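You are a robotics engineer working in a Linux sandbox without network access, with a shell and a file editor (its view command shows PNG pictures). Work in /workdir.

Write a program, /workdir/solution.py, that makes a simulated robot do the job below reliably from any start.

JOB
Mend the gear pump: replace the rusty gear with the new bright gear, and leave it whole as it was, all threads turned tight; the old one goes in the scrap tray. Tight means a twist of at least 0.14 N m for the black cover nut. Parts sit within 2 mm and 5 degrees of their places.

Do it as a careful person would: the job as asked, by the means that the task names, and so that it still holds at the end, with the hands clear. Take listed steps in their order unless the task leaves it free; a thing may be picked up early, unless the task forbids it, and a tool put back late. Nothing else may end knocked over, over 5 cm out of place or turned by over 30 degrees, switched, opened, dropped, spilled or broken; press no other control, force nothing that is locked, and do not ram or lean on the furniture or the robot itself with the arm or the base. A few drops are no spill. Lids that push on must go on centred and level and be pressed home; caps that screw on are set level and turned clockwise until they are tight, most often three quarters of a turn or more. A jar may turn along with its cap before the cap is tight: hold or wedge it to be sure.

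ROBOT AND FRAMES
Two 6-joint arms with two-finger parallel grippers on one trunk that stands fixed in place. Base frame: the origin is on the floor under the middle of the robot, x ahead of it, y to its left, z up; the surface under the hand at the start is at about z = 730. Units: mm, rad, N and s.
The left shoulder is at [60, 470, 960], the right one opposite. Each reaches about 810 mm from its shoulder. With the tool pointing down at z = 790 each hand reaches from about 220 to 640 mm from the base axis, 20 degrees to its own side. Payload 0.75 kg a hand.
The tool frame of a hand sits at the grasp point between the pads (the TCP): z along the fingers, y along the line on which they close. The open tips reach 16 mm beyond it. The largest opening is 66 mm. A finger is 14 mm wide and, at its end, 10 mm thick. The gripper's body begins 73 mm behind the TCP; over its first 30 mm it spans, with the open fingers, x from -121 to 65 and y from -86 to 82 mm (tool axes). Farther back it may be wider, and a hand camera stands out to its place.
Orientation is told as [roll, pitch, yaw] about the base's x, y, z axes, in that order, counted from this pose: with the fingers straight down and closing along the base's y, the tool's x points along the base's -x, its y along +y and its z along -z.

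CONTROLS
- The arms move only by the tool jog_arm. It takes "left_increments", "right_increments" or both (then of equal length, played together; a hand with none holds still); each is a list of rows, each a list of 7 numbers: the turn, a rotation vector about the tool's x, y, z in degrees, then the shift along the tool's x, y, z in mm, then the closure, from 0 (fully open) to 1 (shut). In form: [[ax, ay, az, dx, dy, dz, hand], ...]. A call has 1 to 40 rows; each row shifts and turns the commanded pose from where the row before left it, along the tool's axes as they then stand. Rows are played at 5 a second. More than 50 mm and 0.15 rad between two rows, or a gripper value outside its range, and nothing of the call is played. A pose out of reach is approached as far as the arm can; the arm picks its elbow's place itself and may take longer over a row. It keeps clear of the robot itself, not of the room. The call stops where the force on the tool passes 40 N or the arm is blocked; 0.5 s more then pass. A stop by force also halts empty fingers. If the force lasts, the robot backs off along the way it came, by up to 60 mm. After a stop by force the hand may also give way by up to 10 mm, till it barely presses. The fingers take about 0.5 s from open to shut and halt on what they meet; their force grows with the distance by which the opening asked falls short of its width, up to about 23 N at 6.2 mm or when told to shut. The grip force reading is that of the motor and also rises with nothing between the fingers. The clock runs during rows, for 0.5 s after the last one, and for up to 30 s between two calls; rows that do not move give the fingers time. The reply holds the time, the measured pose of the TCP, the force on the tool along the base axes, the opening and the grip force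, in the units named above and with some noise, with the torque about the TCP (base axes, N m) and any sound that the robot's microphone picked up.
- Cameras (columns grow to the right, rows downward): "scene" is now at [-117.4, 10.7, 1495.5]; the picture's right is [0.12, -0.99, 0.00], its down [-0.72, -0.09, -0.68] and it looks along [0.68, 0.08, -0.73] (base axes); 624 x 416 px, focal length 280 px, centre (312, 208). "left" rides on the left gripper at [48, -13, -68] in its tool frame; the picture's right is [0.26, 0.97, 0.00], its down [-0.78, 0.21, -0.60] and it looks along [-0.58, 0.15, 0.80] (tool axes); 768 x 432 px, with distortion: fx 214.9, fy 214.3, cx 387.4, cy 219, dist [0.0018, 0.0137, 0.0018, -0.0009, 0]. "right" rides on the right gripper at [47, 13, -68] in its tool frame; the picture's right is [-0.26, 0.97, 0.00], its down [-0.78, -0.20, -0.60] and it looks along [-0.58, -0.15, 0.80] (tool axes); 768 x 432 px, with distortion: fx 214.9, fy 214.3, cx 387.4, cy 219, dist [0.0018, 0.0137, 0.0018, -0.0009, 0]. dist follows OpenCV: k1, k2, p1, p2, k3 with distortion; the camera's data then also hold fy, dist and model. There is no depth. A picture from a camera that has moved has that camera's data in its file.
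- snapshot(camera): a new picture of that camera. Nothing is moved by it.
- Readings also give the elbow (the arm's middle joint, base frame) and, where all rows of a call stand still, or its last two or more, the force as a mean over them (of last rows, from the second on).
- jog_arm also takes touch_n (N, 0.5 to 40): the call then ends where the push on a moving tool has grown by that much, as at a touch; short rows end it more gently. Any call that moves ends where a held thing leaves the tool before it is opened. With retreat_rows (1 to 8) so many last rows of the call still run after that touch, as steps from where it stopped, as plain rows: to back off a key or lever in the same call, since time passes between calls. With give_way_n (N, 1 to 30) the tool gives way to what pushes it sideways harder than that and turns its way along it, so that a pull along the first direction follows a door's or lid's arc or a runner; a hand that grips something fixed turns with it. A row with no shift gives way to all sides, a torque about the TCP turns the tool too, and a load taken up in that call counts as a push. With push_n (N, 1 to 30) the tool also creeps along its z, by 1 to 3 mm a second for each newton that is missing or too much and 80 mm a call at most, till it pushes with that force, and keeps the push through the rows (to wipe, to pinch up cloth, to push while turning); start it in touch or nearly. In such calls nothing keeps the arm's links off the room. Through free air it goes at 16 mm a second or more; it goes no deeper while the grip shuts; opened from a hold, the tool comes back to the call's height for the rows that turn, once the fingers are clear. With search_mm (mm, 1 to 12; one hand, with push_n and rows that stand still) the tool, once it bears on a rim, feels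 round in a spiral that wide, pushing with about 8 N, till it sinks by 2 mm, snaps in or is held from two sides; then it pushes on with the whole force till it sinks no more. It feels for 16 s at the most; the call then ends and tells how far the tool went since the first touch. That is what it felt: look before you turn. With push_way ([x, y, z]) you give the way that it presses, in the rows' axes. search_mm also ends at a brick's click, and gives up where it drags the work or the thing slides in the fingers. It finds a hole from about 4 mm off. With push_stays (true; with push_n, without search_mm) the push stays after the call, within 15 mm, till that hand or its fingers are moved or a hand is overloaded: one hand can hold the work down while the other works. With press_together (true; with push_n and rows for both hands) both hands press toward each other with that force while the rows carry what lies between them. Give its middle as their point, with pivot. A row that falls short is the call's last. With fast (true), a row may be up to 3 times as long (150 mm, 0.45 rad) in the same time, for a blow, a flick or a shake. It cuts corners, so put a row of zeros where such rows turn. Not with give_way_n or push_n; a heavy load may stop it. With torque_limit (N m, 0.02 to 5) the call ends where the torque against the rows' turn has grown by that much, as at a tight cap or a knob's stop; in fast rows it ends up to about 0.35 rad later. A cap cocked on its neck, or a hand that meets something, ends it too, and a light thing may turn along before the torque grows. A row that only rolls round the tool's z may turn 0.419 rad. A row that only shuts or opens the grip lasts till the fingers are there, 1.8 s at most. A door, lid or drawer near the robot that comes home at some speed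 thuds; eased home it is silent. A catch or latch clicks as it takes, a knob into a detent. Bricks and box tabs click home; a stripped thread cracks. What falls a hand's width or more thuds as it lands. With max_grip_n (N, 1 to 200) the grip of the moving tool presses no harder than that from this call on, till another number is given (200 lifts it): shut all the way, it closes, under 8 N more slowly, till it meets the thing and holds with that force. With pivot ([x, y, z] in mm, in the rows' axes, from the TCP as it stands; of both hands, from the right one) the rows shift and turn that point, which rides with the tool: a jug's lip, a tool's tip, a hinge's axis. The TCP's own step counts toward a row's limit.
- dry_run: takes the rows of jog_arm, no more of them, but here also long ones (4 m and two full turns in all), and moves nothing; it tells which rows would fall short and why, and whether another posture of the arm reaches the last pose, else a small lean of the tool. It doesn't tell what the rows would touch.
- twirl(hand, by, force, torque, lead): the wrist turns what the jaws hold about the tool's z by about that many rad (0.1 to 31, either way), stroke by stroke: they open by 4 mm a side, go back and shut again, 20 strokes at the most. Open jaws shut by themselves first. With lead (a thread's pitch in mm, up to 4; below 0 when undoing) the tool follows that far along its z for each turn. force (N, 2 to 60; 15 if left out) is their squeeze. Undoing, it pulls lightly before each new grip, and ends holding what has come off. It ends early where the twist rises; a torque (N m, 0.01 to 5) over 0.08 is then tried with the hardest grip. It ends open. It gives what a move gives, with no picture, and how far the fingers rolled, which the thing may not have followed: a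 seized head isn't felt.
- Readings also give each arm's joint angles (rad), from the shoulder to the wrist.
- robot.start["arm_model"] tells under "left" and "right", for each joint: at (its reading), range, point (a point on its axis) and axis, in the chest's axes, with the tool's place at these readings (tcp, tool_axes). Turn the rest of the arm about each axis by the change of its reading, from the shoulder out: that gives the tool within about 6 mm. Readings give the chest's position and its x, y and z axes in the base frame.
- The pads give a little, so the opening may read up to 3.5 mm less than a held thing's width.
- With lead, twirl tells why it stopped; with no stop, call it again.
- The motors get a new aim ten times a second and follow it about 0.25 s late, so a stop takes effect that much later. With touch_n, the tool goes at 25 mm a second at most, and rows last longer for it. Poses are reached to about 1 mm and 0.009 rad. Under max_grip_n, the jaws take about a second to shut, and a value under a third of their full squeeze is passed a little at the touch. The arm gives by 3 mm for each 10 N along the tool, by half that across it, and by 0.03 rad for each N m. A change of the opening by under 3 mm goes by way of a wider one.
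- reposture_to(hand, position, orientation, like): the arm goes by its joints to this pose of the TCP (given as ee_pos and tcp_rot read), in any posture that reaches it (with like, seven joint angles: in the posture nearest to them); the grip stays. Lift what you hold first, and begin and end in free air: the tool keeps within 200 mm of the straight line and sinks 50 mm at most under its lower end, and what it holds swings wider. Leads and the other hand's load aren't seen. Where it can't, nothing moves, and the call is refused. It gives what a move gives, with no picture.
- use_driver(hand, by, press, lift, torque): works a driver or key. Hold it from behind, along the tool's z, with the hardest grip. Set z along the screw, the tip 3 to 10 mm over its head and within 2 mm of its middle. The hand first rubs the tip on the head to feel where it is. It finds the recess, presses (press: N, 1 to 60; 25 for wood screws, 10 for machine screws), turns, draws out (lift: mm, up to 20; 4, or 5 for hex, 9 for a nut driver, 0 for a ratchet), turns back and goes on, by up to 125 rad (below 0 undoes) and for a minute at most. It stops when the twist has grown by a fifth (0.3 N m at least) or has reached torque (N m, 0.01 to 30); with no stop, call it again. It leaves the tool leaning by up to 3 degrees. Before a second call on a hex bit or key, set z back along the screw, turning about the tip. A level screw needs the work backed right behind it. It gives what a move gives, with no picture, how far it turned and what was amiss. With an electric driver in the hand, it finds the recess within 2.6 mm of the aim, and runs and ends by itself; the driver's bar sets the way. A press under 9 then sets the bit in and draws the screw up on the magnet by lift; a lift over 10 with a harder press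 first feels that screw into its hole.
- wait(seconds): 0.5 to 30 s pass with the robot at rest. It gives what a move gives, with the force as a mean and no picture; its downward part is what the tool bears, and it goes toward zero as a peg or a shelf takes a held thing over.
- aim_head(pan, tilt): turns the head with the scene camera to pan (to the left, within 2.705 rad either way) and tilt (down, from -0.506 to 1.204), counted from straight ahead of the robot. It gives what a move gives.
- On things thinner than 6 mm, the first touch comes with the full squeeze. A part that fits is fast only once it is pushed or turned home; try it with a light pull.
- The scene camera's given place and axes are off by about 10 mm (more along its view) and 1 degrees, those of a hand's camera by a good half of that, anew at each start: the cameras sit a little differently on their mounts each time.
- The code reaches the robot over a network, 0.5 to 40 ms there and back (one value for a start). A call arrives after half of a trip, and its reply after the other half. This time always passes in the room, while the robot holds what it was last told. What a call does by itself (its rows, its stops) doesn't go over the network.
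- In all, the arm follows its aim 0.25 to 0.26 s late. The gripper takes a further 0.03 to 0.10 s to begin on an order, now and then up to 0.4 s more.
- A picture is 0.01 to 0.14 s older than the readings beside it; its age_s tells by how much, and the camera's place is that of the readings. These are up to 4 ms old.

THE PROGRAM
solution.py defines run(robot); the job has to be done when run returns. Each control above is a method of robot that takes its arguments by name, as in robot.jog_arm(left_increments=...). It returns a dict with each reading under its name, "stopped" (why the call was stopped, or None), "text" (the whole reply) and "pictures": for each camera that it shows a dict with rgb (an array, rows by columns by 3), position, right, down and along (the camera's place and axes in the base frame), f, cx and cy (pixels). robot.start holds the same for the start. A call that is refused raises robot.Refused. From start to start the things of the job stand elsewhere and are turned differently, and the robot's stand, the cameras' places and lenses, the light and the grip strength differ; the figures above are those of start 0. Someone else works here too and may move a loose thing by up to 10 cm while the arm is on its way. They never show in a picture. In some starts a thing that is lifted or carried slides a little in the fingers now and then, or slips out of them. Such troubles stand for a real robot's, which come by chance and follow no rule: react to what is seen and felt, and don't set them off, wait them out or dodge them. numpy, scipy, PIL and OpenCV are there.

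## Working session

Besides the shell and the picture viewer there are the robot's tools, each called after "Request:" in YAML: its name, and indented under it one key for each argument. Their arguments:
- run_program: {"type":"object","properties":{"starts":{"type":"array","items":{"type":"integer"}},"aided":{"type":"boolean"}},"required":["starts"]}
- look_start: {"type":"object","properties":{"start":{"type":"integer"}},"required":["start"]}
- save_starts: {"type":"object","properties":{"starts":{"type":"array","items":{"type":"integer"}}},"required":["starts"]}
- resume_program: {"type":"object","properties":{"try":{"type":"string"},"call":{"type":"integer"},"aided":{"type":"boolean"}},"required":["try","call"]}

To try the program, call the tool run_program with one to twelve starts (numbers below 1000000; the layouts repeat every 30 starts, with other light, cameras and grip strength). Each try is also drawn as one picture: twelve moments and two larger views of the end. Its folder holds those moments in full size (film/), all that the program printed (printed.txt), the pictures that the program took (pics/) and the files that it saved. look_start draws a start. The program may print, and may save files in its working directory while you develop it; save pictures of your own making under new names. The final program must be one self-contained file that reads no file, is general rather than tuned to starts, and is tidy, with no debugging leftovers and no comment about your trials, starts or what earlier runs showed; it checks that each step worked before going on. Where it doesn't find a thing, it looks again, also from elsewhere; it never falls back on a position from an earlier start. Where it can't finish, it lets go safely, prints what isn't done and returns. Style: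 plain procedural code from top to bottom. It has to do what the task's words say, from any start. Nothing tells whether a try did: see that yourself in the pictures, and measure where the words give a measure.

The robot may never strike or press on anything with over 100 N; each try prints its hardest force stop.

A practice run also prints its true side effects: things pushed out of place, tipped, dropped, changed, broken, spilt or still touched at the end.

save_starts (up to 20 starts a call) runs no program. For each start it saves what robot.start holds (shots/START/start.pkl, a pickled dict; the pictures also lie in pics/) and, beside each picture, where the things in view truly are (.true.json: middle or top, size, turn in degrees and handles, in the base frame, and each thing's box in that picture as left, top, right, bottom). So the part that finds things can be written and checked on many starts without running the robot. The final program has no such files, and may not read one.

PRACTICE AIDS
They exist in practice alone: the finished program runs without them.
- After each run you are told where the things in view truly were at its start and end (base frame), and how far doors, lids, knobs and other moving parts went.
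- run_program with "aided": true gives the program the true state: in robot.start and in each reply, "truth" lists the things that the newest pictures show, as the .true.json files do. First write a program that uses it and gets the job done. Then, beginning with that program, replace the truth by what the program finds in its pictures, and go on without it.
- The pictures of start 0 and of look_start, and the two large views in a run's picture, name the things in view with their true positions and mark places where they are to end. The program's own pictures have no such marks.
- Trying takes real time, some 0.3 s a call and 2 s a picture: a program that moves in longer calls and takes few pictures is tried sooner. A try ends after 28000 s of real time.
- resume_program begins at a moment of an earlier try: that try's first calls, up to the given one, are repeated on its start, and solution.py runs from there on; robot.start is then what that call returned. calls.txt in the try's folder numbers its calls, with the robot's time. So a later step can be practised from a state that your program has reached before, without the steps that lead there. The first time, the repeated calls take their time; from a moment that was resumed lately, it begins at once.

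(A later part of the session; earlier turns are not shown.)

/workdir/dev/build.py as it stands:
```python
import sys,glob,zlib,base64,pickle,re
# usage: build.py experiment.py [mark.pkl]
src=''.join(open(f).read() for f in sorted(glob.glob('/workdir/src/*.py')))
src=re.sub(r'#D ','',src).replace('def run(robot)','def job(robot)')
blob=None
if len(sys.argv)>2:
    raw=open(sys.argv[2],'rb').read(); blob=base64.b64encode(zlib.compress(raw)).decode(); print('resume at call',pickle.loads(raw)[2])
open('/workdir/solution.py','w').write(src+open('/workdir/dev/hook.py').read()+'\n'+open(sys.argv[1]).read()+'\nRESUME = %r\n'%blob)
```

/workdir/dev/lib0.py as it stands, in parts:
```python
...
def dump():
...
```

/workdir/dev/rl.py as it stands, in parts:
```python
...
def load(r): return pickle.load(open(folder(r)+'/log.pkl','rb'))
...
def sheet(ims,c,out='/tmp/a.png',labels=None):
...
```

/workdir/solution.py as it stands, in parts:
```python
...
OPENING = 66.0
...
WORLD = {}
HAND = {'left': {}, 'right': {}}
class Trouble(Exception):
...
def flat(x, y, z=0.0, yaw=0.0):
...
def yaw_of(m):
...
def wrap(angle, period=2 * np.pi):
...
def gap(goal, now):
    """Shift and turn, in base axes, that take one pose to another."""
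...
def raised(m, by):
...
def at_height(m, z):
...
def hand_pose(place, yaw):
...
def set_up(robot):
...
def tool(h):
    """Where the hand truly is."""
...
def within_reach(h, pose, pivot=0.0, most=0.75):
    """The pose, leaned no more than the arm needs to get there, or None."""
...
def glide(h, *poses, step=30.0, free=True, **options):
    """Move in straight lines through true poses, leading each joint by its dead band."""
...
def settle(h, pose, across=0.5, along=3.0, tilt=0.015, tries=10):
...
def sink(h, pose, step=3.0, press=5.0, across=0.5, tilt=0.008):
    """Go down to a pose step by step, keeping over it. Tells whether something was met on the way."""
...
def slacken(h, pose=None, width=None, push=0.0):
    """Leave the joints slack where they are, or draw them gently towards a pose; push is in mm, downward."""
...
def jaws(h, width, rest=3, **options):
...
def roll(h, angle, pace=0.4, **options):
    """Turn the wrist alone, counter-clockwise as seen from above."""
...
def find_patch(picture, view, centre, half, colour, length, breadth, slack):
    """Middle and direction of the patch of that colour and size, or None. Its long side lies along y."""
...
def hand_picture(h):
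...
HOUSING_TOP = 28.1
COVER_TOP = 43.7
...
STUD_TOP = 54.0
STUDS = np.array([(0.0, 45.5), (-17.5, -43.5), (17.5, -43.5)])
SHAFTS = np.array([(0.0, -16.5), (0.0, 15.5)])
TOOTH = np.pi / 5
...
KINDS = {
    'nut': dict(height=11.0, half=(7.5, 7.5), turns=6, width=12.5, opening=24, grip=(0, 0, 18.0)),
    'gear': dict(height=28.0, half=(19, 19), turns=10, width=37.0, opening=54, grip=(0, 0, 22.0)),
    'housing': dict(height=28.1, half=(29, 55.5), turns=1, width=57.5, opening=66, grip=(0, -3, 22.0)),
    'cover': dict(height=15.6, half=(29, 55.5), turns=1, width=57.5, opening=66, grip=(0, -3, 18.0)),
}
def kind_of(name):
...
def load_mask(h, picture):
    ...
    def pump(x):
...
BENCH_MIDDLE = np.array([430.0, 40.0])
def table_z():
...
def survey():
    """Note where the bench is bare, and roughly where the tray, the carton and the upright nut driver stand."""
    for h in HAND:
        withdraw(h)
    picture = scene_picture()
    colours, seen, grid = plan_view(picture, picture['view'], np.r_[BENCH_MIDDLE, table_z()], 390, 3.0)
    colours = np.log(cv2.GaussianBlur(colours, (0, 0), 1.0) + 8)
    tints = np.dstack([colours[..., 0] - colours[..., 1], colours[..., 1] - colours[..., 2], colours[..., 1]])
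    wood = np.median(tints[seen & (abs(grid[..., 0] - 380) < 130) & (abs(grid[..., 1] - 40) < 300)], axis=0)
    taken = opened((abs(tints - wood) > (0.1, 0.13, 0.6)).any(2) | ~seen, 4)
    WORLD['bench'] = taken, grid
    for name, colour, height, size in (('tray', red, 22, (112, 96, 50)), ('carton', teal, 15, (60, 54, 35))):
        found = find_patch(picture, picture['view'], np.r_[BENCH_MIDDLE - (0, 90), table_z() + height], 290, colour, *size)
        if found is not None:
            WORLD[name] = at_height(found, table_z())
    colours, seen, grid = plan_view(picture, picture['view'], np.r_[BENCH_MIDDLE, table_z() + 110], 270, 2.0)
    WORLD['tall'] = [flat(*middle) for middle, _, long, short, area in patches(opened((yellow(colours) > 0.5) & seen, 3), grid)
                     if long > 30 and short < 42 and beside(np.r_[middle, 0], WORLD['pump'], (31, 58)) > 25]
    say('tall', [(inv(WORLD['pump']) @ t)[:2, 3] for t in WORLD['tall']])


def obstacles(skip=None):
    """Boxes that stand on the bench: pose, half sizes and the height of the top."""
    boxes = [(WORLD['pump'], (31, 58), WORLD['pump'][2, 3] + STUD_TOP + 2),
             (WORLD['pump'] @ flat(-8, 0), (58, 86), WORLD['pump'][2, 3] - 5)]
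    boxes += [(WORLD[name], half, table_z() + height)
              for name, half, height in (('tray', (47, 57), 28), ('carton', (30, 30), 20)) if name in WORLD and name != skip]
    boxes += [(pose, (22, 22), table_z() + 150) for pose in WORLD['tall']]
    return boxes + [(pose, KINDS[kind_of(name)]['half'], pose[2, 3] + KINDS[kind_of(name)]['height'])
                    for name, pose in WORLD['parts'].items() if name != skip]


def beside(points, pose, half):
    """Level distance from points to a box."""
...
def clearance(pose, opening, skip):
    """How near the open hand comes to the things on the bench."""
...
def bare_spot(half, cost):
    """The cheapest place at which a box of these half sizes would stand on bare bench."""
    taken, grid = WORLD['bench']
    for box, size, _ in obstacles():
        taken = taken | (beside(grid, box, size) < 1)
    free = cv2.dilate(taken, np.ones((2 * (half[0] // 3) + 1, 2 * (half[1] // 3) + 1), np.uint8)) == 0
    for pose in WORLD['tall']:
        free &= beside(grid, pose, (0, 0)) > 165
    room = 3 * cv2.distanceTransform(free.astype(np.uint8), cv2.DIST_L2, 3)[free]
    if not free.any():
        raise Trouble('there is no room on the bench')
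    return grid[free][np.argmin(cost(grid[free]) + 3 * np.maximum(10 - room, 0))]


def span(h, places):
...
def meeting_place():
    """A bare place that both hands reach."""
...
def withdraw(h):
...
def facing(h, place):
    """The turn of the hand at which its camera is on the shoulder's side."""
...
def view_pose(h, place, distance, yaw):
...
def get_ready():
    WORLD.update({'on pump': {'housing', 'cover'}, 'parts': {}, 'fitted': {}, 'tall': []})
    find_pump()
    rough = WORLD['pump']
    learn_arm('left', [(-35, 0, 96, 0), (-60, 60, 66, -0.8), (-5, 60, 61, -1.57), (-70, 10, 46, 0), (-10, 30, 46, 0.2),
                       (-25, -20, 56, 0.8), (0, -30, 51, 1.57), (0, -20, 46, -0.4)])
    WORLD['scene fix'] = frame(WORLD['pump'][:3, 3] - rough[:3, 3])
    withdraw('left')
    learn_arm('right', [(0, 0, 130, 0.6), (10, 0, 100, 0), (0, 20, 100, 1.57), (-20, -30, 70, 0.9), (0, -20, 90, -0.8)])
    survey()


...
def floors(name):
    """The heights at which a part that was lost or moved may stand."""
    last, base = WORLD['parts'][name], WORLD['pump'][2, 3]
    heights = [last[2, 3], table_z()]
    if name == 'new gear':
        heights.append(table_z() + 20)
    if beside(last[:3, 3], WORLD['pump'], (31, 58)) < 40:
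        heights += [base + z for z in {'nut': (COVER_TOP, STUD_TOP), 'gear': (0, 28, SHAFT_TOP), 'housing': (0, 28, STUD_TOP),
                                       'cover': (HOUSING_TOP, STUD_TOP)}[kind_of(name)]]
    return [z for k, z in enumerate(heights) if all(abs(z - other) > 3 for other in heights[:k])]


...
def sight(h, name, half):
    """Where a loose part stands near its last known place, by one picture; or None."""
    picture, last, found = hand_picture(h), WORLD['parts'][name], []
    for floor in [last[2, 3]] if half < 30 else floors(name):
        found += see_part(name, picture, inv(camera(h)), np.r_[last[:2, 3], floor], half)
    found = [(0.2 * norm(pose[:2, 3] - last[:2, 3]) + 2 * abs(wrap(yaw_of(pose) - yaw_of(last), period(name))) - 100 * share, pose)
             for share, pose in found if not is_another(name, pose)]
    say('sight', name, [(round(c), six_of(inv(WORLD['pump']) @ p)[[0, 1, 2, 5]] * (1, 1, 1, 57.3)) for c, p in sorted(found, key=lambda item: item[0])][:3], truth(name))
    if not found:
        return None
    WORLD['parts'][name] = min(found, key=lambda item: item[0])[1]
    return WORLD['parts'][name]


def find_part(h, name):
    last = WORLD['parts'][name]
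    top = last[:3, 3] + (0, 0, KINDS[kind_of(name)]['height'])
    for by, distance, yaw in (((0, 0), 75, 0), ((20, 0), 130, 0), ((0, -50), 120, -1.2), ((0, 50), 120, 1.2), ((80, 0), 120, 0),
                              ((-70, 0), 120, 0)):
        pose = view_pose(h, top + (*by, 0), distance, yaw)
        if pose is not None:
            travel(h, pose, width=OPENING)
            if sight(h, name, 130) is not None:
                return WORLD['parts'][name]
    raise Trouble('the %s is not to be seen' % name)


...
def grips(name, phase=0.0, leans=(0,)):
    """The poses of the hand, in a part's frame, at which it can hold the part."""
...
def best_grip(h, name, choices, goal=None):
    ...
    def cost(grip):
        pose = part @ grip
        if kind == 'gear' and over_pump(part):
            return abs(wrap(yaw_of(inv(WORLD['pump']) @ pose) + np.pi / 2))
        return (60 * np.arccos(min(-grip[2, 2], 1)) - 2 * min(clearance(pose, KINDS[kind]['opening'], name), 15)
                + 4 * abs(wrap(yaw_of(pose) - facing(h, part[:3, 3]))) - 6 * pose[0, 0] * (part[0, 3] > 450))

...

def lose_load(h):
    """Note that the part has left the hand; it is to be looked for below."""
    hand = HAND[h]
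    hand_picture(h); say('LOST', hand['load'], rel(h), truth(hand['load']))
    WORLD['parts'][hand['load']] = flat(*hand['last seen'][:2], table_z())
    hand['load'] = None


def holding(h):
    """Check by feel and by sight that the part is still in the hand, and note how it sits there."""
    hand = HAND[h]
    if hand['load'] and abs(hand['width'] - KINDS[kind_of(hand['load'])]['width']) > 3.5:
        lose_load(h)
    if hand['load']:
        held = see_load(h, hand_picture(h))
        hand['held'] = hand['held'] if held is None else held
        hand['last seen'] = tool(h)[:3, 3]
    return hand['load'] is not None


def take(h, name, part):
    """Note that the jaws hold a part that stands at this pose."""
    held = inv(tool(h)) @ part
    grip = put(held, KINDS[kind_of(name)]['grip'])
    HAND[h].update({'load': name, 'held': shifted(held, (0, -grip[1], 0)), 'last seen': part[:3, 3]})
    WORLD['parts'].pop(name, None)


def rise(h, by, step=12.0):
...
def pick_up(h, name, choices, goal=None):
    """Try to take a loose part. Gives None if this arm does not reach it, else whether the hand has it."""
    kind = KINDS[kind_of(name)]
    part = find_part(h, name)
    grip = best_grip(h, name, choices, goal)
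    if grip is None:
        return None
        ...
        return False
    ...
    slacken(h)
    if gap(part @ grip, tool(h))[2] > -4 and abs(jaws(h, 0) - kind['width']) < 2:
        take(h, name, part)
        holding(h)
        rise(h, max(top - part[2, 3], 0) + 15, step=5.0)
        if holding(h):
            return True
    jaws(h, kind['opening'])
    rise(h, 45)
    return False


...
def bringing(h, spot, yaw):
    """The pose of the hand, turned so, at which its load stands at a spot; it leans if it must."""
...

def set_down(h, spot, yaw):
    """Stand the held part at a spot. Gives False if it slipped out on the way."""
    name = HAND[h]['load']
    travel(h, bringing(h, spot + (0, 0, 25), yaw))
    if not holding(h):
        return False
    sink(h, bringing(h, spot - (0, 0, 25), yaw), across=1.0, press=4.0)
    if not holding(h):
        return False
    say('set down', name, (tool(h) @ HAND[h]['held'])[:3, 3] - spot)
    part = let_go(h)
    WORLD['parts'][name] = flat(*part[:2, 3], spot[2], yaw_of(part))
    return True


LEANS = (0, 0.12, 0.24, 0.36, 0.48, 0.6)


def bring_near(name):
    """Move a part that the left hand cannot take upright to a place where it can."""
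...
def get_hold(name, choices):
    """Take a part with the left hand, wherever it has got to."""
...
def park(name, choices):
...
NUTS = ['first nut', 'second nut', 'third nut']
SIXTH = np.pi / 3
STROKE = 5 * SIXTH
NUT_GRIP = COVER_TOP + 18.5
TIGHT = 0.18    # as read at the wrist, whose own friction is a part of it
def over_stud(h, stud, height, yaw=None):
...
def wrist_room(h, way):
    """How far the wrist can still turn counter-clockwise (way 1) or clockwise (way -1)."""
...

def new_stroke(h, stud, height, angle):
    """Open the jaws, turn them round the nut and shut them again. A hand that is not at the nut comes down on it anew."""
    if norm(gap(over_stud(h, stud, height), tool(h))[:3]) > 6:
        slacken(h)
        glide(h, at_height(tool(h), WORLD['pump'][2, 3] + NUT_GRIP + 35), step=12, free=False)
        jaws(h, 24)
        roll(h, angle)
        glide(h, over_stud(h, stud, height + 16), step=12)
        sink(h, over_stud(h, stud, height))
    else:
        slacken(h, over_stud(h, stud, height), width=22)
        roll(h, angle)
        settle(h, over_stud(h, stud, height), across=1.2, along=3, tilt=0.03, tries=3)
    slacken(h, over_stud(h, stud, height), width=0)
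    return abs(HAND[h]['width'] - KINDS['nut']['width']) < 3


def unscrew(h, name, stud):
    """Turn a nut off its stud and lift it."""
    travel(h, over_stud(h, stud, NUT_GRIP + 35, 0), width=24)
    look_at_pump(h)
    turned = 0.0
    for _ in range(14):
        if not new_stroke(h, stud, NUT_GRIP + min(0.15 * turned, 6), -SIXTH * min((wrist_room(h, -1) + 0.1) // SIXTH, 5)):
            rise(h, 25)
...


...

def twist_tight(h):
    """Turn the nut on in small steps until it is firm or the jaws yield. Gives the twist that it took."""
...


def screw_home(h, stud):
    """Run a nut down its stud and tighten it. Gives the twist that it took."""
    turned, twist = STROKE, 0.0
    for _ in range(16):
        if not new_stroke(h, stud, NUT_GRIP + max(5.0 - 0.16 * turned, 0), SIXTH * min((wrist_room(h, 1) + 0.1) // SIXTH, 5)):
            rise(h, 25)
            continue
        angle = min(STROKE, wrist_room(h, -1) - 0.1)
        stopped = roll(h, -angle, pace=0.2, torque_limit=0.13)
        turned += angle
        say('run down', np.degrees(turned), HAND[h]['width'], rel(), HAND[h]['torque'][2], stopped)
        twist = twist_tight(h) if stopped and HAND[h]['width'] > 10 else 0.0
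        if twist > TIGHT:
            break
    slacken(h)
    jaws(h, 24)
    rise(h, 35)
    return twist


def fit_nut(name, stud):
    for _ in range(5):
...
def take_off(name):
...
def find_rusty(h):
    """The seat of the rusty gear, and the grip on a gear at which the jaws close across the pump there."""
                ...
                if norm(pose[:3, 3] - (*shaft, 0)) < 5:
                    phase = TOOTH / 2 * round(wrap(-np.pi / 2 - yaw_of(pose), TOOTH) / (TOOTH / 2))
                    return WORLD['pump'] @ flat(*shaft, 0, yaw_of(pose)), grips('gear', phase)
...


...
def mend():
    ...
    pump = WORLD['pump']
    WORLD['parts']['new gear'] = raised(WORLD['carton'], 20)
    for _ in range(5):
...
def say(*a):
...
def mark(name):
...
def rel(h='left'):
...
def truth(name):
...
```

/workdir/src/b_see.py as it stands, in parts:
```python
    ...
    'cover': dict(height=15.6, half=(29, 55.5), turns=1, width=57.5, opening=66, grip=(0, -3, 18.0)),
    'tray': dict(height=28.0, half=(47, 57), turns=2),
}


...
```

```bash
cd /workdir && python - <<'E'
import sys; sys.path.insert(0,'/workdir/dev'); from ed import *
# ---- bench
sub('c_task',"""    for name, colour, height, size in (('tray', red, 22, (112, 96, 50)), ('carton', teal, 15, (60, 54, 35))):
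        found = find_patch(picture, picture['view'], np.r_[BENCH_MIDDLE - (0, 90), table_z() + height], 290, colour, *size)
        if found is not None:
            WORLD[name] = at_height(found, table_z())
""","""    for name, colour, height, size in (('tray', red, 22, (112, 96, 50)), ('carton', teal, 15, (60, 54, 35))):
        found = find_patch(picture, picture['view'], np.r_[BENCH_MIDDLE - (0, 90), table_z() + height], 290, colour, *size)
        if found is not None:
            WORLD['parts'][name] = at_height(found, table_z())
""")
sub('b_see',"""    'tray': dict(height=28.0, half=(47, 57), turns=2),
""","""    'tray': dict(height=28.0, half=(47, 57), turns=2),
    'carton': dict(height=20.0, half=(30, 30), turns=4),
""")
fun('c_task','obstacles','''
def obstacles(skip=None):
    """Boxes that the hands keep off, the robot's own deck among them: pose, half sizes and the height of the top."""
    boxes = [(WORLD['pump'], (31, 58), WORLD['pump'][2, 3] + STUD_TOP + 2),
             (WORLD['pump'] @ flat(-8, 0), (58, 86), WORLD['pump'][2, 3] - 5),
             (np.eye(4), (188, 700), table_z() + 108)]
    boxes += [(pose, (22, 22), table_z() + 150) for pose in WORLD['tall']]
    return boxes + [(pose, KINDS[kind_of(name)]['half'], pose[2, 3] + KINDS[kind_of(name)]['height'])
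                    for name, pose in WORLD['parts'].items() if name != skip]
''')
sub('c_task',"""    for pose in WORLD['tall']:
        free &= beside(grid, pose, (0, 0)) > 165
""","""    free &= grid[..., 0] > 275
    for pose in WORLD['tall']:
        free &= beside(grid, pose, (0, 0)) > 165
""")
fun('c_task','travel','''
def route(h, pose, extra):
    """Poses that lead to a pose, high enough over all that stands near the way."""
    hand, now = HAND[h], tool(h)
    hang = hand['held'][2, 3] + 4 if hand['load'] else 18
    way, high = np.linspace(now[:3, 3], pose[:3, 3], 25), max(now[2, 3], pose[2, 3])
    if norm((way[-1] - way[0])[:2]) > 12 or norm(gap(pose, now)[3:]) > 0.2:
        for box, half, top in obstacles():
            distance = beside(way, box, half).min()
            high = max(high, top + 12 + (hang if distance < 80 else -65 if distance < 135 else -np.inf))
    poses = [within_reach(h, at_height(p, high + extra)) for p in (now, pose)]
    if any(p is None for p in poses):
        raise Trouble('the %s hand cannot get to %s' % (h, pose[:3, 3].round()))
    return poses + [pose]


def travel(h, pose, **options):
    """Go to a pose; by a higher way if something is met. The move ends where a load slips out."""
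    for extra in (0, 40):
        if not glide(h, *route(h, pose, extra), **options) or HAND[h]['load'] and not holding(h):
            return
    raise Trouble('the way of the %s hand is blocked' % h)
''')
# ---- handling
fun('d_handle','lose_load','''
def lose_load(h):
    """Note that the part has left the hand; it is to be looked for below."""
    hand = HAND[h]
    #D hand_picture(h); say('LOST', hand['load'], rel(h), truth(hand['load']))
    WORLD['parts'][hand['load']] = flat(*tool(h)[:2, 3], table_z())
    open_and_rise(h)
''')
sub('d_handle',"""        hand['last seen'] = tool(h)[:3, 3]
""","")
sub('d_handle',""", 'last seen': part[:3, 3]})""","})")
fun('d_handle','let_go','''
def open_and_rise(h):
    jaws(h, KINDS[kind_of(HAND[h]['load'])]['opening'])
    HAND[h]['load'] = None
    rise(h, 45)


def let_go(h):
    slacken(h)
    part = tool(h) @ HAND[h]['held']
    open_and_rise(h)
    return part
''')
sub('d_handle',"""    picture, last, found = hand_picture(h), WORLD['parts'][name], []
""","""    picture, last, found = hand_picture(h), WORLD['parts'][name], []
    picture['hidden'] |= load_mask(h, picture)
""")
sub('d_handle',"""            travel(h, pose, width=OPENING)
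""","""            travel(h, pose, width=None if HAND[h]['load'] else OPENING)
""")
sub('d_handle',"""    if beside(last[:3, 3], WORLD['pump'], (31, 58)) < 40:""","""    if name == 'old gear':
        heights.append(table_z() + 4)
    if name != 'tray' and beside(last[:3, 3], WORLD['pump'], (31, 58)) < 40:""")
sub('d_handle',"""    if gap(part @ grip, tool(h))[2] > -4 and abs(jaws(h, 0) - kind['width']) < 2:
        take(h, name, part)
        holding(h)
        rise(h, max(top - part[2, 3], 0) + 15, step=5.0)
        if holding(h):
            return True
    jaws(h, kind['opening'])
    rise(h, 45)
    return False
""","""    if gap(part @ grip, tool(h))[2] > -0.4 * kind['height'] + 0.4 and abs(jaws(h, 0) - kind['width']) < 2:
        take(h, name, part)
        holding(h)
        rise(h, max(top - part[2, 3], 0) + 15, step=5.0)
        return holding(h)
    WORLD['failed grips'].append(part @ grip)
    jaws(h, kind['opening'])
    rise(h, 45)
    return False
""")
sub('d_handle',"-0.4 * kind['height'] + 0.4","-min(0.4 * kind['height'], 7)")
sub('d_handle',"""        return (60 * np.arccos(min(-grip[2, 2], 1)) - 2 * min(clearance(pose, KINDS[kind]['opening'], name), 15)
""","""        failures = sum(norm(gap(pose, other) * (1, 1, 1, 50, 50, 50)) < 15 for other in WORLD['failed grips'])
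        return (60 * np.arccos(min(-grip[2, 2], 1)) - 2 * min(clearance(pose, KINDS[kind]['opening'], name), 15) + 15 * failures
""")
sub('c_task',"'fitted': {}, 'tall': []}","'fitted': {}, 'tall': [], 'failed grips': []}")
fun('d_handle','set_down','''
def set_down(h, spot, yaw):
    """Stand the held part at a spot, with the hand turned about so. Gives False if it slipped out on the way."""
    name = HAND[h]['load']
    opening = KINDS[kind_of(name)]['opening']
    if kind_of(name) == 'gear':
        yaw = min(yaw + np.arange(-6, 7) * 0.3, key=lambda other: 3 * abs(other - yaw)
                  - min(clearance(hand_pose(spot + (0, 0, 20), other), opening, 'tray'), 12))
    travel(h, bringing(h, spot + (0, 0, 25), yaw))
    if not holding(h):
        return False
    sink(h, bringing(h, spot - (0, 0, 25), yaw), across=1.0, press=4.0)
    if not holding(h):
        return False
    #D say('set down', name, (tool(h) @ HAND[h]['held'])[:3, 3] - spot)
    part = let_go(h)
    WORLD['parts'][name] = flat(*part[:2, 3], spot[2], yaw_of(part))
    return True
''')
# ---- job
sub('e_job',"NUT_GRIP = COVER_TOP + 18.5","NUT_GRIP = COVER_TOP + 20.5")
fun('e_job','new_stroke','''
def new_stroke(h, stud, height, angle):
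    """Open the jaws, turn them round the nut and shut them again, with their tips clear of the cover."""
    if norm(gap(over_stud(h, stud, height), tool(h))[:3]) > 7:
        slacken(h)
        glide(h, at_height(tool(h), WORLD['pump'][2, 3] + NUT_GRIP + 35), step=12, free=False)
        jaws(h, 24)
        roll(h, angle)
        glide(h, over_stud(h, stud, height + 16), step=12)
        sink(h, over_stud(h, stud, height))
    else:
        slacken(h, over_stud(h, stud, height), width=22)
        roll(h, angle)
    for _ in range(4):
        pose = over_stud(h, stud, height)
        settle(h, pose, across=1.2, along=2, tilt=0.03, tries=3)
        slacken(h, pose, width=0)
        if -3 < gap(pose, tool(h))[2] < 2.3:
            return abs(HAND[h]['width'] - KINDS['nut']['width']) < 3
        #D say('regrip', gap(pose, tool(h))[:3])
        jaws(h, 22)
    return False
''')
sub('e_job',"min(0.15 * turned, 6)","min(0.13 * turned, 5)")
fun('e_job','twist_tight','''
def twist_tight(h, steps):
    """Turn the nut on in small steps until it is firm or the jaws yield. Gives the twist that it stood, or 0."""
    hand, twists = HAND[h], [0.0]
    width = hand['width']
    while len(twists) <= steps and wrist_room(h, -1) > -0.1:
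        roll(h, -0.035)
        twists.append(hand['torque'][2])
        if np.mean(twists[-2:]) > 0.25 or hand['width'] > width + 0.9:
            #D say('twists', np.array(twists), width, hand['width'], rel())
            return np.convolve(twists, (0.5, 0.5)).max()
    #D say('twists fail', np.array(twists), width, hand['width'], rel())
    return 0.0
''')
fun('e_job','screw_home','''
def screw_home(h, stud):
    """Run a nut down its stud and tighten it, until it stands the twist in two grips running. Gives that twist."""
    hand, turned, twists = HAND[h], STROKE, [0.0]
    while len(twists) < 24 and min(twists[-2:]) < TIGHT:
        firm = twists[-1] >= TIGHT
        back = SIXTH * min((wrist_room(h, 1) + 0.1) // SIXTH, 1 if firm else 5)
        twists.append(0.0)
        if not new_stroke(h, stud, NUT_GRIP + max(5.0 - 0.16 * turned, 0), back):
            rise(h, 25)
            continue
        before = hand['q'][5]
        if firm or roll(h, -min(STROKE, wrist_room(h, -1) - 0.1), pace=0.2, torque_limit=0.13):
            twists[-1] = twist_tight(h, 10 if firm else 20)
        turned += abs(hand['q'][5] - before)
        #D say('run down', np.degrees(turned), HAND[h]['width'], rel(), HAND[h]['torque'][2])
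    slacken(h)
    jaws(h, 24)
    rise(h, 35)
    return min(twists[-2:])
''')
sub('e_job',"""                    phase = TOOTH""","""                    WORLD['fitted']['other gear'] = WORLD['pump'] @ flat(*(SHAFTS.sum(0) - shaft))
                    phase = TOOTH""")
fun('e_job','scrap','''
def in_tray(name):
    return beside(WORLD['parts'][name][:3, 3], WORLD['parts']['tray'], (32, 42)) < 1


def scrap(name, choices):
    """Put a gear into the tray; by way of the right hand if the tray stands too far for the left."""
    for _ in range(6):
        get_hold(name, choices)
        h = 'left'
        if span(h, WORLD['parts']['tray'][:3, 3]) > 660:
            if not set_down(h, meeting_place(), 0.0):
                continue
            withdraw(h)
            h = 'right'
            pick_up(h, name, choices)
        if HAND[h]['load']:
            tray = find_part(h, 'tray')
            spot = np.r_[tray[:2, 3], table_z() + 4]
            if HAND[h]['load']:
                set_down(h, spot, facing(h, spot) + wrap(yaw_of(tray) - facing(h, spot), np.pi))
            find_part(h, name)
        #D say('scrapped', truth(name), truth('tray'))
        if h == 'right':
            withdraw(h)
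        if in_tray(name):
            return
    raise Trouble('the old gear does not get into the tray')
''')
sub('e_job',"raised(WORLD['carton'], 20)","raised(WORLD['parts']['carton'], 20)")
E
cat > dev/e16.py <<'E'
def views_of(name):
    last = WORLD['parts'][name]; top = last[:3, 3] + (0, 0, 28)
    for by, distance, yaw in (((0, 0), 130, 0), ((0, -40), 120, -1.3), ((0, 40), 120, 1.3), ((-60, 0), 110, 0), ((40, 0), 120, -2.6)):
        pose = view_pose('left', top + (*by, 0), distance, yaw)
        if pose is not None:
            travel('left', pose, width=OPENING); hand_picture('left')
    say('DROPPED', name, truth(name))
def main(robot):
    rng = np.random.default_rng(int(abs(robot.start['left_ee_pos'][0]) * 10))
    set_up(robot); get_ready(); pump = WORLD['pump']
    WORLD['parts']['new gear'] = raised(WORLD['parts']['carton'], 20)
    for _ in range(5):
        if span('left', WORLD['parts']['new gear'][:3, 3]) > 590: bring_near('new gear')
    seats = {'housing': pump, 'cover': raised(pump, HOUSING_TOP)}
    WORLD['fitted'].update(seats, **{name: pump @ flat(*stud, COVER_TOP) for name, stud in zip(NUTS, STUDS)})
    for name, stud in zip(NUTS, STUDS):
        unscrew('left', name, stud); park(name, grips(name))
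    take_off('cover'); take_off('housing'); mark('open')
    seat, choices = find_rusty('left'); WORLD['parts']['old gear'] = seat
    for name, ch, to, (a, b) in (('old gear', choices, WORLD['parts']['tray'], (25, 65)), ('new gear', choices, WORLD['parts']['new gear'], (20, 60)),
                                 ('housing', grips('housing'), WORLD['parts']['housing'], (12, 90)), ('cover', grips('cover'), WORLD['parts']['cover'], (60, 130))):
        get_hold(name, ch)
        d = to[:3, 3] - pump[:3, 3]; d[2] = 0; d /= norm(d); s = rng.uniform(a, b)
        travel('left', bringing('left', pump[:3, 3] + d * s + (0, 0, 72), -np.pi / 2 * (1 - s / 200)))
        say('drop', name, d * s)
        if HAND['left']['load']: lose_load('left')
        views_of(name)
E
python dev/build.py dev/e16.py && python -c "import ast;ast.parse(open('solution.py').read())"
```

```text
(no output)
```

Request:
run_program:
  starts: [1,5,7,10,13,21]
  aided: true

```text
start 1: the program ran to its end; ended at 845 s after 587 calls; force stops 0; side effects: pump scored gear was dropped, not set down; picture: runs/023_start1/film.png
truly, at the start (base frame, mm): bright gear middle [407.0, -144.0, 764.0], turned -78.0 degrees; blue gear housing middle [425.0, 71.0, 792.0], turned -90.0 degrees; gold pump cover middle [425.0, 71.0, 814.0], turned -90.0 degrees; black cover nut middle [425.0, 116.0, 827.0], turned -90.0 degrees; black cover nut middle [407.0, 27.0, 827.0], turned -90.0 degrees; black cover nut middle [442.0, 27.0, 827.0], turned -90.0 degrees; scrap tray top [328.0, 8.0, 734.0], turned 90.0 degrees; scrap tray middle [328.0, 8.0, 744.0], turned 90.0 degrees; gear carton middle [407.0, -144.0, 740.0], turned -78.0 degrees; yellow nut driver middle [495.0, 230.0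, 804.0], turned -90.0 degrees; forged piston middle [315.0, -341.0, 791.0], turned -90.0 degrees; gear pump leaflet middle [695.0, 55.0, 863.0], turned -83.0 degrees; black guide plate middle [293.0, 478.0, 764.0], turned -90.0 degrees
truly, at the end (base frame, mm): bright gear middle [425.0, 86.0, 792.0], turned -91.0 degrees; bright gear middle [267.0, 4.0, 748.0], turned 10.0 degrees; blue gear housing middle [436.0, 380.0, 744.0], turned 5.0 degrees; gold pump cover middle [312.0, 318.0, 737.0], turned 0.0 degrees; black cover nut middle [330.0, 167.0, 735.0], turned 30.0 degrees; black cover nut middle [335.0, 130.0, 735.0], turned 30.0 degrees; rusty gear middle [276.0, -45.0, 753.0], turned -73.0 degrees; scrap tray top [288.0, -7.0, 734.0], turned 110.0 degrees; yellow nut driver middle [495.0, 230.0, 804.0], turned -90.0 degrees; black guide plate middle [293.0, 478.0, 764.0], turned -90.0 degrees; forged piston middle [315.0, -341.0, 791.0], turned -90.0 degrees; rocker stud middle [285.0, 538.0, 761.0], turned 90.0 degrees; rocker stud middle [285.0, 574.0, 761.0], turned 90.0 degrees; red pin button middle [315.0, -447.0, 747.0], turned 90.0 degrees; steel wrist pin middle [315.0, -495.0, 769.0], turned 90.0 degrees; silver spring retainer middle [285.0, 615.0, 758.0], turned 90.0 degrees
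Traceback (most recent call last):
  File "solution.py", line 1635, in run
    main(robot)
    ~~~~^^^^^^^
  File "solution.py", line 1675, in main
    get_hold(name, ch)
    ~~~~~~~~^^^^^^^^^^
  File "solution.py", line 1284, in get_hold
    raise Trouble('the %s could not be picked up' % name)
<run_path>.Trouble: the housing could not be picked up

calls 587 cpu 58

start 5: the program ran to its end; ended at 896 s after 630 calls; force stops 0; side effects: pump idler gear on the floor; pump scored gear was dropped, not set down; picture: runs/023_start5/film.png
truly, at the start (base frame, mm): bright gear middle [441.0, -162.0, 764.0], turned -68.0 degrees; blue gear housing middle [425.0, 71.0, 792.0], turned -90.0 degrees; gold pump cover middle [425.0, 71.0, 814.0], turned -90.0 degrees; black cover nut middle [425.0, 116.0, 827.0], turned -90.0 degrees; black cover nut middle [407.0, 27.0, 827.0], turned -90.0 degrees; scrap tray top [266.0, -136.0, 734.0], turned -71.0 degrees; scrap tray middle [266.0, -136.0, 744.0], turned -71.0 degrees; gear carton middle [441.0, -162.0, 740.0], turned -68.0 degrees; yellow nut driver middle [495.0, 230.0, 804.0], turned -90.0 degrees; forged piston middle [315.0, -341.0, 791.0], turned -90.0 degrees; gear pump leaflet middle [678.0, -27.0, 863.0], turned -84.0 degrees; red pin button middle [315.0, -447.0, 747.0], turned 90.0 degrees; black guide plate middle [293.0, 478.0, 764.0], turned -90.0 degrees; steel wrist pin middle [315.0, -495.0, 769.0], turned 90.0 degrees
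truly, at the end (base frame, mm): bright gear middle [425.0, 86.0, 792.0], turned -89.0 degrees; blue gear housing middle [432.0, 380.0, 744.0], turned 6.0 degrees; gold pump cover middle [311.0, 320.0, 737.0], turned 0.0 degrees; black cover nut middle [332.0, 153.0, 735.0], turned 30.0 degrees; rusty gear middle [273.0, 89.0, 744.0], turned -74.0 degrees; scrap tray top [268.0, -176.0, 734.0], turned -76.0 degrees; yellow nut driver middle [495.0, 230.0, 804.0], turned -90.0 degrees; forged piston middle [315.0, -341.0, 791.0], turned -90.0 degrees; black guide plate middle [293.0, 478.0, 764.0], turned -90.0 degrees; rocker stud middle [285.0, 538.0, 761.0], turned 90.0 degrees; red pin button middle [315.0, -447.0, 747.0], turned 90.0 degrees; steel wrist pin middle [315.0, -495.0, 769.0], turned 90.0 degrees; rocker stud middle [285.0, 574.0, 761.0], turned 90.0 degrees; scrap tray middle [268.0, -176.0, 744.0], turned -76.0 degrees; silver spring retainer middle [285.0, 615.0, 758.0], turned 90.0 degrees; gear carton middle [441.0, -162.0, 740.0], turned -68.0 degrees
Traceback (most recent call last):
  File "solution.py", line 1635, in run
    main(robot)
    ~~~~^^^^^^^
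  File "solution.py", line 1675, in main
    get_hold(name, ch)
    ~~~~~~~~^^^^^^^^^^
  File "solution.py", line 1284, in get_hold
    raise Trouble('the %s could not be picked up' % name)
<run_path>.Trouble: the housing could not be picked up

calls 630 cpu 56

start 7: the program ran to its end; ended at 891 s after 625 calls; force stops 0; side effects: pump idler gear on the floor; pump scored gear was dropped, not set down; picture: runs/023_start7/film.png
truly, at the start (base frame, mm): bright gear middle [521.0, -64.0, 764.0], turned -84.0 degrees; blue gear housing middle [425.0, 70.0, 792.0], turned -90.0 degrees; gold pump cover middle [425.0, 70.0, 814.0], turned -90.0 degrees; black cover nut middle [425.0, 116.0, 827.0], turned -90.0 degrees; black cover nut middle [407.0, 27.0, 827.0], turned -90.0 degrees; black cover nut middle [442.0, 27.0, 827.0], turned -90.0 degrees; scrap tray top [326.0, -78.0, 734.0], turned -105.0 degrees; yellow nut driver middle [495.0, 230.0, 804.0], turned -90.0 degrees; scrap tray middle [326.0, -78.0, 744.0], turned -105.0 degrees; forged piston middle [315.0, -341.0, 791.0], turned -90.0 degrees; black guide plate middle [293.0, 478.0, 764.0], turned -90.0 degrees; gear carton middle [521.0, -64.0, 740.0], turned -84.0 degrees; gear pump leaflet middle [707.0, 32.0, 863.0], turned -85.0 degrees; rocker stud middle [285.0, 538.0, 761.0], turned 90.0 degrees
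truly, at the end (base frame, mm): bright gear middle [425.0, 86.0, 792.0], turned -90.0 degrees; blue gear housing middle [438.0, 379.0, 744.0], turned 0.0 degrees; gold pump cover middle [310.0, 320.0, 737.0], turned 0.0 degrees; rusty gear middle [324.0, 20.0, 744.0], turned -56.0 degrees; scrap tray top [323.0, -86.0, 734.0], turned -105.0 degrees; yellow nut driver middle [495.0, 230.0, 804.0], turned -90.0 degrees; forged piston middle [315.0, -341.0, 791.0], turned -90.0 degrees; black guide plate middle [293.0, 478.0, 764.0], turned -90.0 degrees; rocker stud middle [285.0, 538.0, 761.0], turned 90.0 degrees; red pin button middle [315.0, -447.0, 747.0], turned 90.0 degrees; steel wrist pin middle [315.0, -495.0, 769.0], turned 90.0 degrees; rocker stud middle [285.0, 574.0, 761.0], turned 90.0 degrees; silver spring retainer middle [285.0, 615.0, 758.0], turned 90.0 degrees; scrap tray middle [323.0, -86.0, 744.0], turned -105.0 degrees; black valve spring middle [285.0, 707.0, 771.0], turned 90.0 degrees; black valve spring middle [285.0, 755.0, 771.0], turned 90.0 degrees
Traceback (most recent call last):
  File "solution.py", line 1635, in run
    main(robot)
    ~~~~^^^^^^^
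  File "solution.py", line 1675, in main
    get_hold(name, ch)
    ~~~~~~~~^^^^^^^^^^
  File "solution.py", line 1284, in get_hold
    raise Trouble('the %s could not be picked up' % name)
<run_path>.Trouble: the housing could not be picked up

calls 625 cpu 56

start 10: the program ran to its end; ended at 878 s after 576 calls; force stops 0; side effects: pump scored gear was dropped, not set down; picture: runs/023_start10/film.png
truly, at the start (base frame, mm): bright gear middle [462.0, -58.0, 764.0], turned -83.0 degrees; blue gear housing middle [425.0, 71.0, 792.0], turned -90.0 degrees; gold pump cover middle [425.0, 71.0, 814.0], turned -90.0 degrees; black cover nut middle [425.0, 116.0, 827.0], turned -90.0 degrees; black cover nut middle [407.0, 27.0, 827.0], turned -90.0 degrees; black cover nut middle [442.0, 27.0, 827.0], turned -90.0 degrees; scrap tray top [265.0, -79.0, 734.0], turned -98.0 degrees; yellow nut driver middle [495.0, 230.0, 804.0], turned -90.0 degrees; scrap tray middle [265.0, -79.0, 744.0], turned -98.0 degrees; gear carton middle [462.0, -58.0, 740.0], turned -83.0 degrees; forged piston middle [315.0, -341.0, 791.0], turned -90.0 degrees; gear pump leaflet middle [675.0, 51.0, 863.0], turned -87.0 degrees; black guide plate middle [293.0, 478.0, 764.0], turned -90.0 degrees; rocker stud middle [285.0, 538.0, 761.0], turned 90.0 degrees; red pin button middle [315.0, -447.0, 747.0], turned 90.0 degrees
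truly, at the end (base frame, mm): 
calls 576 cpu 54

start 13: the program ran to its end; ended at 897 s after 577 calls; force stops 0; side effects: none; picture: runs/023_start13/film.png
truly, at the start (base frame, mm): bright gear middle [490.0, -140.0, 764.0], turned -122.0 degrees; blue gear housing middle [425.0, 71.0, 792.0], turned -90.0 degrees; gold pump cover middle [425.0, 71.0, 814.0], turned -90.0 degrees; black cover nut middle [425.0, 116.0, 827.0], turned -90.0 degrees; black cover nut middle [407.0, 27.0, 827.0], turned -90.0 degrees; black cover nut middle [442.0, 27.0, 827.0], turned -90.0 degrees; scrap tray top [291.0, -27.0, 734.0], turned -98.0 degrees; scrap tray middle [291.0, -27.0, 744.0], turned -98.0 degrees; gear carton middle [490.0, -140.0, 740.0], turned -122.0 degrees; forged piston middle [315.0, -341.0, 791.0], turned -90.0 degrees; yellow nut driver middle [495.0, 230.0, 804.0], turned -90.0 degrees; black guide plate middle [293.0, 478.0, 764.0], turned -90.0 degrees; red pin button middle [315.0, -447.0, 747.0], turned 90.0 degrees; gear pump leaflet middle [678.0, 61.0, 863.0], turned -88.0 degrees; steel wrist pin middle [315.0, -495.0, 769.0], turned 90.0 degrees
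truly, at the end (base frame, mm): bright gear middle [425.0, 86.0, 792.0], turned -90.0 degrees; bright gear middle [276.0, 172.0, 749.0], turned 131.0 degrees; blue gear housing middle [240.0, 76.0, 744.0], turned -74.0 degrees; gold pump cover middle [521.0, 161.0, 743.0], turned -24.0 degrees; black cover nut middle [280.0, 153.0, 735.0], turned 13.0 degrees; black cover nut middle [266.0, 151.0, 735.0], turned 21.0 degrees; rusty gear middle [351.0, 35.0, 749.0], turned -174.0 degrees; scrap tray top [282.0, -51.0, 734.0], turned -91.0 degrees; yellow nut driver middle [495.0, 230.0, 804.0], turned -90.0 degrees; forged piston middle [315.0, -341.0, 791.0], turned -90.0 degrees; red pin button middle [315.0, -447.0, 747.0], turned 90.0 degrees; steel wrist pin middle [315.0, -495.0, 769.0], turned 90.0 degrees; gear pump leaflet middle [678.0, 61.0, 863.0], turned -88.0 degrees; scrap tray middle [282.0, -51.0, 744.0], turned -91.0 degrees; gear carton middle [490.0, -140.0, 740.0], turned -122.0 degrees; black guide plate middle [293.0, 478.0, 764.0], turned -90.0 degrees
calls 577 cpu 53

start 21: the program ran to its end; ended at 854 s after 588 calls; force stops 0; side effects: pump idler gear is still touched; pump scored gear was dropped, not set down; picture: runs/023_start21/film.png
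truly, at the start (base frame, mm): bright gear middle [465.0, -138.0, 764.0], turned -75.0 degrees; blue gear housing middle [425.0, 71.0, 792.0], turned -90.0 degrees; gold pump cover middle [425.0, 71.0, 814.0], turned -90.0 degrees; black cover nut middle [425.0, 116.0, 827.0], turned -90.0 degrees; black cover nut middle [407.0, 27.0, 827.0], turned -90.0 degrees; scrap tray top [333.0, -137.0, 734.0], turned -54.0 degrees; scrap tray middle [333.0, -137.0, 744.0], turned -54.0 degrees; yellow nut driver middle [495.0, 230.0, 804.0], turned -90.0 degrees; gear carton middle [465.0, -138.0, 740.0], turned -75.0 degrees; forged piston middle [315.0, -341.0, 791.0], turned -90.0 degrees; black guide plate middle [293.0, 478.0, 764.0], turned -90.0 degrees; red pin button middle [315.0, -447.0, 747.0], turned 90.0 degrees; rocker stud middle [285.0, 538.0, 761.0], turned 90.0 degrees; steel wrist pin middle [315.0, -495.0, 769.0], turned 90.0 degrees; rocker stud middle [285.0, 574.0, 761.0], turned 90.0 degrees; gear pump leaflet middle [718.0, 9.0, 863.0], turned -87.0 degrees
truly, at the end (base frame, mm): bright gear middle [425.0, 86.0, 792.0], turned -90.0 degrees; blue gear housing middle [428.0, 385.0, 744.0], turned 9.0 degrees; gold pump cover middle [307.0, 319.0, 737.0], turned 1.0 degrees; black cover nut middle [333.0, 155.0, 735.0], turned 31.0 degrees; rusty gear middle [413.0, -110.0, 749.0], turned -165.0 degrees; scrap tray top [315.0, -156.0, 734.0], turned -49.0 degrees; yellow nut driver middle [495.0, 230.0, 804.0], turned -90.0 degrees; black guide plate middle [293.0, 478.0, 764.0], turned -90.0 degrees; forged piston middle [315.0, -341.0, 791.0], turned -90.0 degrees; rocker stud middle [285.0, 538.0, 761.0], turned 90.0 degrees; rocker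 stud middle [285.0, 574.0, 761.0], turned 90.0 degrees; red pin button middle [315.0, -447.0, 747.0], turned 90.0 degrees; steel wrist pin middle [315.0, -495.0, 769.0], turned 90.0 degrees; silver spring retainer middle [285.0, 615.0, 758.0], turned 90.0 degrees; scrap tray middle [315.0, -156.0, 744.0], turned -49.0 degrees; gear carton middle [466.0, -139.0, 740.0], turned -76.0 degrees
Traceback (most recent call last):
  File "solution.py", line 1635, in run
    main(robot)
    ~~~~^^^^^^^
  File "solution.py", line 1675, in main
    get_hold(name, ch)
    ~~~~~~~~^^^^^^^^^^
  File "solution.py", line 1284, in get_hold
    raise Trouble('the %s could not be picked up' % name)
<run_path>.Trouble: the housing could not be picked up

calls 588 cpu 55
```

```bash
cd /workdir && for s in 1 5 7 10 13 21; do echo == $s; grep -E "drop|DROPPED|at grip housing|regrip" runs/023_start$s/notes.txt | cut -c1-150 | awk '/at grip housing/{n++; if(n<2||n>3) next} /regrip/{r++; next} {print} END{print "regrips",r}'; done
```

```text
== 1
439: drop old gear [-32.55 -21.99   0.  ]
452: DROPPED old gear ['[-143, -100, -25] y-83 t90']
476: drop new gear [-28.43   9.95   0.  ]
489: DROPPED new gear ['[0, 15, 15] y-91 t0', '[-158, -67, -29] y10 t0']
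498: at grip housing [ -1.31   1.75 -25.2    0.13   0.55  -0.09] [ 16.26 308.96   0.73  -0.16  -0.55   4.99]
511: at grip housing [  0.05   1.63 -25.31  -0.03   0.65   0.03] [ 14.3  308.93   0.11   0.    -0.66   4.77]
regrips 1
== 5
473: drop old gear [-21.68 -30.03   0.  ]
486: DROPPED old gear []
510: drop new gear [-48.58 -34.75   0.  ]
523: DROPPED new gear ['[0, 15, 15] y-89 t0', '[-615, -287, -758] y-167 t90']
533: at grip housing [ -1.08   2.32 -22.84   0.25   0.76   0.84] [ 11.09 306.52  -1.73  -0.29  -0.75   4.59]
546: at grip housing [ -0.47   0.54 -24.56   0.07   0.45  -0.04] [ 10.14 307.95  -0.22  -0.09  -0.45   5.37]
regrips 2
== 7
478: drop old gear [-27.24 -43.55   0.  ]
491: DROPPED old gear ['[-101, -50, -33] y-56 t180']
515: drop new gear [-21.9   -5.35   0.  ]
528: DROPPED new gear ['[0, 16, 15] y-90 t0', '[-1302, -353, -758] y149 t90']
536: at grip housing [ -0.77  -0.59 -27.48   0.02   0.27  -0.15] [ 15.5  308.97   1.51  -0.02  -0.27   0.  ]
548: at grip housing [ -0.76   1.55 -25.65   0.36   0.6    0.18] [ 15.7  306.42  -0.6   -0.36  -0.6   -0.44]
regrips 2
== 10
451: drop old gear [-44.8  -41.35   0.  ]
464: DROPPED old gear ['[-153, -85, -33] y3 t180']
490: drop new gear [-22.42  -6.35   0.  ]
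503: DROPPED new gear ['[0, 15, 15] y-91 t0', '[-161, -49, -28] y116 t90']
523: at grip housing [ 1.57 -0.39  0.92  0.01 -0.18  0.22] [-113.11  157.41  -25.96   -0.01    0.18   -0.06]
529: drop housing [-39.89  55.     0.  ]
542: DROPPED housing ['[-177, 39, -33] y-129 t180']
563: drop cover [-42.53  93.73   0.  ]
576: DROPPED cover ['[-62, 110, -33] y-12 t12']
regrips 
== 13
456: drop old gear [-25.95 -19.06   0.  ]
469: DROPPED old gear ['[-27, -20, 15] y-58 t0']
493: drop new gear [-36.3    4.51   0.  ]
506: DROPPED new gear ['[0, 15, 15] y-90 t0', '[-150, 105, -28] y-49 t90']
524: at grip housing [ 0.19 -0.55 -3.46  0.31 -0.12  0.13] [-112.49  159.09  -21.52   -0.31    0.12   -0.93]
530: drop housing [-10.3   13.86   0.  ]
543: DROPPED housing ['[-185, 5, -33] y-74 t0']
564: drop cover [-38.89  81.36   0.  ]
577: DROPPED cover ['[96, 90, -34] y-24 t173']
regrips 
== 21
454: drop old gear [-24.17 -56.79   0.  ]
467: DROPPED old gear ['[-12, -181, -28] y-165 t90']
492: drop new gear [-26.17 -19.21   0.  ]
505: DROPPED new gear ['[0, 15, 15] y-90 t0', '[-377, 24, -620] y7 t90']
512: at grip housing [ -0.39   1.14 -30.67   0.07   0.44   0.17] [  8.48 314.91   7.29  -0.1   -0.43   8.63]
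523: at grip housing [ -0.32   0.93 -30.65  -0.04   0.46   0.37] [  8.39 314.55   7.29   0.01  -0.46   8.38]
regrips 1
```

View /workdir/runs/023_start7/film.png

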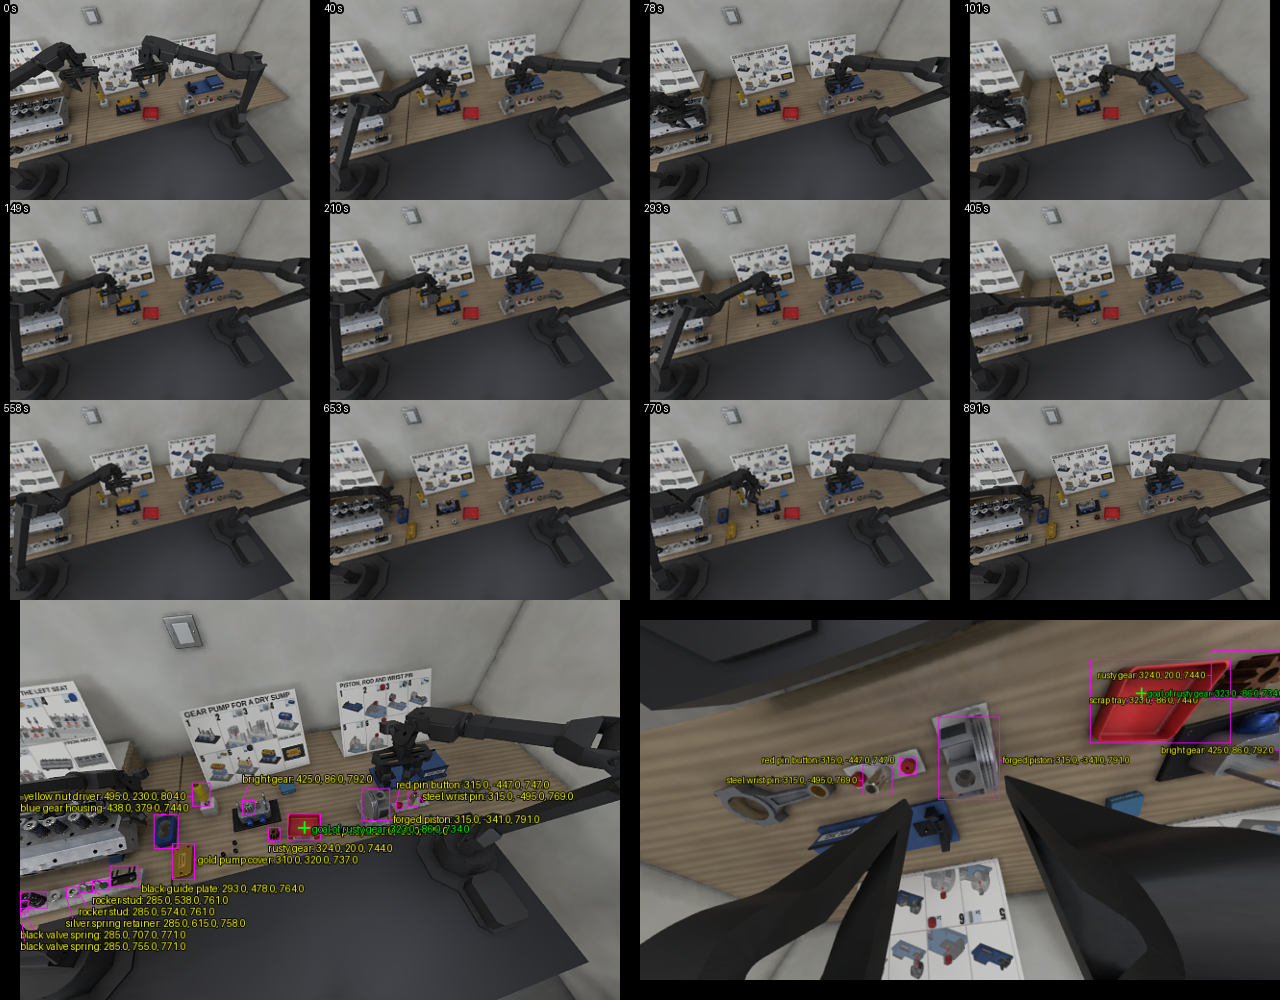

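```bash
cd /workdir && cat > dev/tumbled.py <<'E'
import sys; sys.path.insert(0,'/workdir/dev'); from rl import *
def things(e):
    t=e['reply'].get('truth') or []; return t['things'] if isinstance(t,dict) else t
def cases(pattern='023'):
    out=[]
    for r in sorted(glob.glob('/workdir/runs/%s*'%pattern)):
        L=load(r); P=[np.array(x['centre']) for x in things(L[0]) if x['name'].endswith('gear housing')][0]-(0,0,14.7)
        notes=[(int(l.split(':')[0]),l.split('DROPPED ')[1].split(' [')[0]) for l in open(r+'/notes.txt') if 'DROPPED' in l]
        for n,name in notes:
            E=[e for e in L if e['name']=='snapshot' and 'views_of' in e['stack'] and n-11<=e['n']<=n]
            out.append((r[-7:],name,P,E))
    return out
E
cat > /tmp/x.py <<'E'
import sys; sys.path.insert(0,'/workdir/dev'); from tumbled import *
S=lib(); S.truth=lambda n:''
C=cases(); pickle.dump(C,open('/tmp/cases.pkl','wb'))
ims=[];lab=[]
for r,name,P,E in C:
    key={'new gear':'bright gear','old gear':'rusty gear','cover':'pump cover'}.get(name,name.split()[-1]); n=0
    for e in E:
        for x in things(e):
            if x['name'].endswith(key) and 'centre' in x and np.linalg.norm(np.array(x['centre'])-P-(0,15,15))>5 and x['centre'][2]>700 and n<3:
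                b=x['box'] if 'box' in x else None
                p=pic(S,e); c=np.array([(b[0]+b[2])/2,(b[1]+b[3])/2]).astype(int); s=50 if 'gear' in name else 100
                im=cv2.copyMakeBorder(p['rgb'],s,s,s,s,cv2.BORDER_CONSTANT)[c[1]:c[1]+2*s,c[0]:c[0]+2*s,::-1]
                ims.append(cv2.resize(im,(170,170),interpolation=cv2.INTER_CUBIC)); lab.append('%s %d t%d'%(r[-2:],e['n'],x.get('tilt',0))); n+=1
sheet(ims,9,labels=lab); print(x)
E
python /tmp/x.py
```

```text
Traceback (most recent call last):
  File "/tmp/x.py", line 11, in <module>
    p=pic(S,e); c=np.array([(b[0]+b[2])/2,(b[1]+b[3])/2]).astype(int); s=50 if 'gear' in name else 100
                             ~^^^
TypeError: 'NoneType' object is not subscriptable
```

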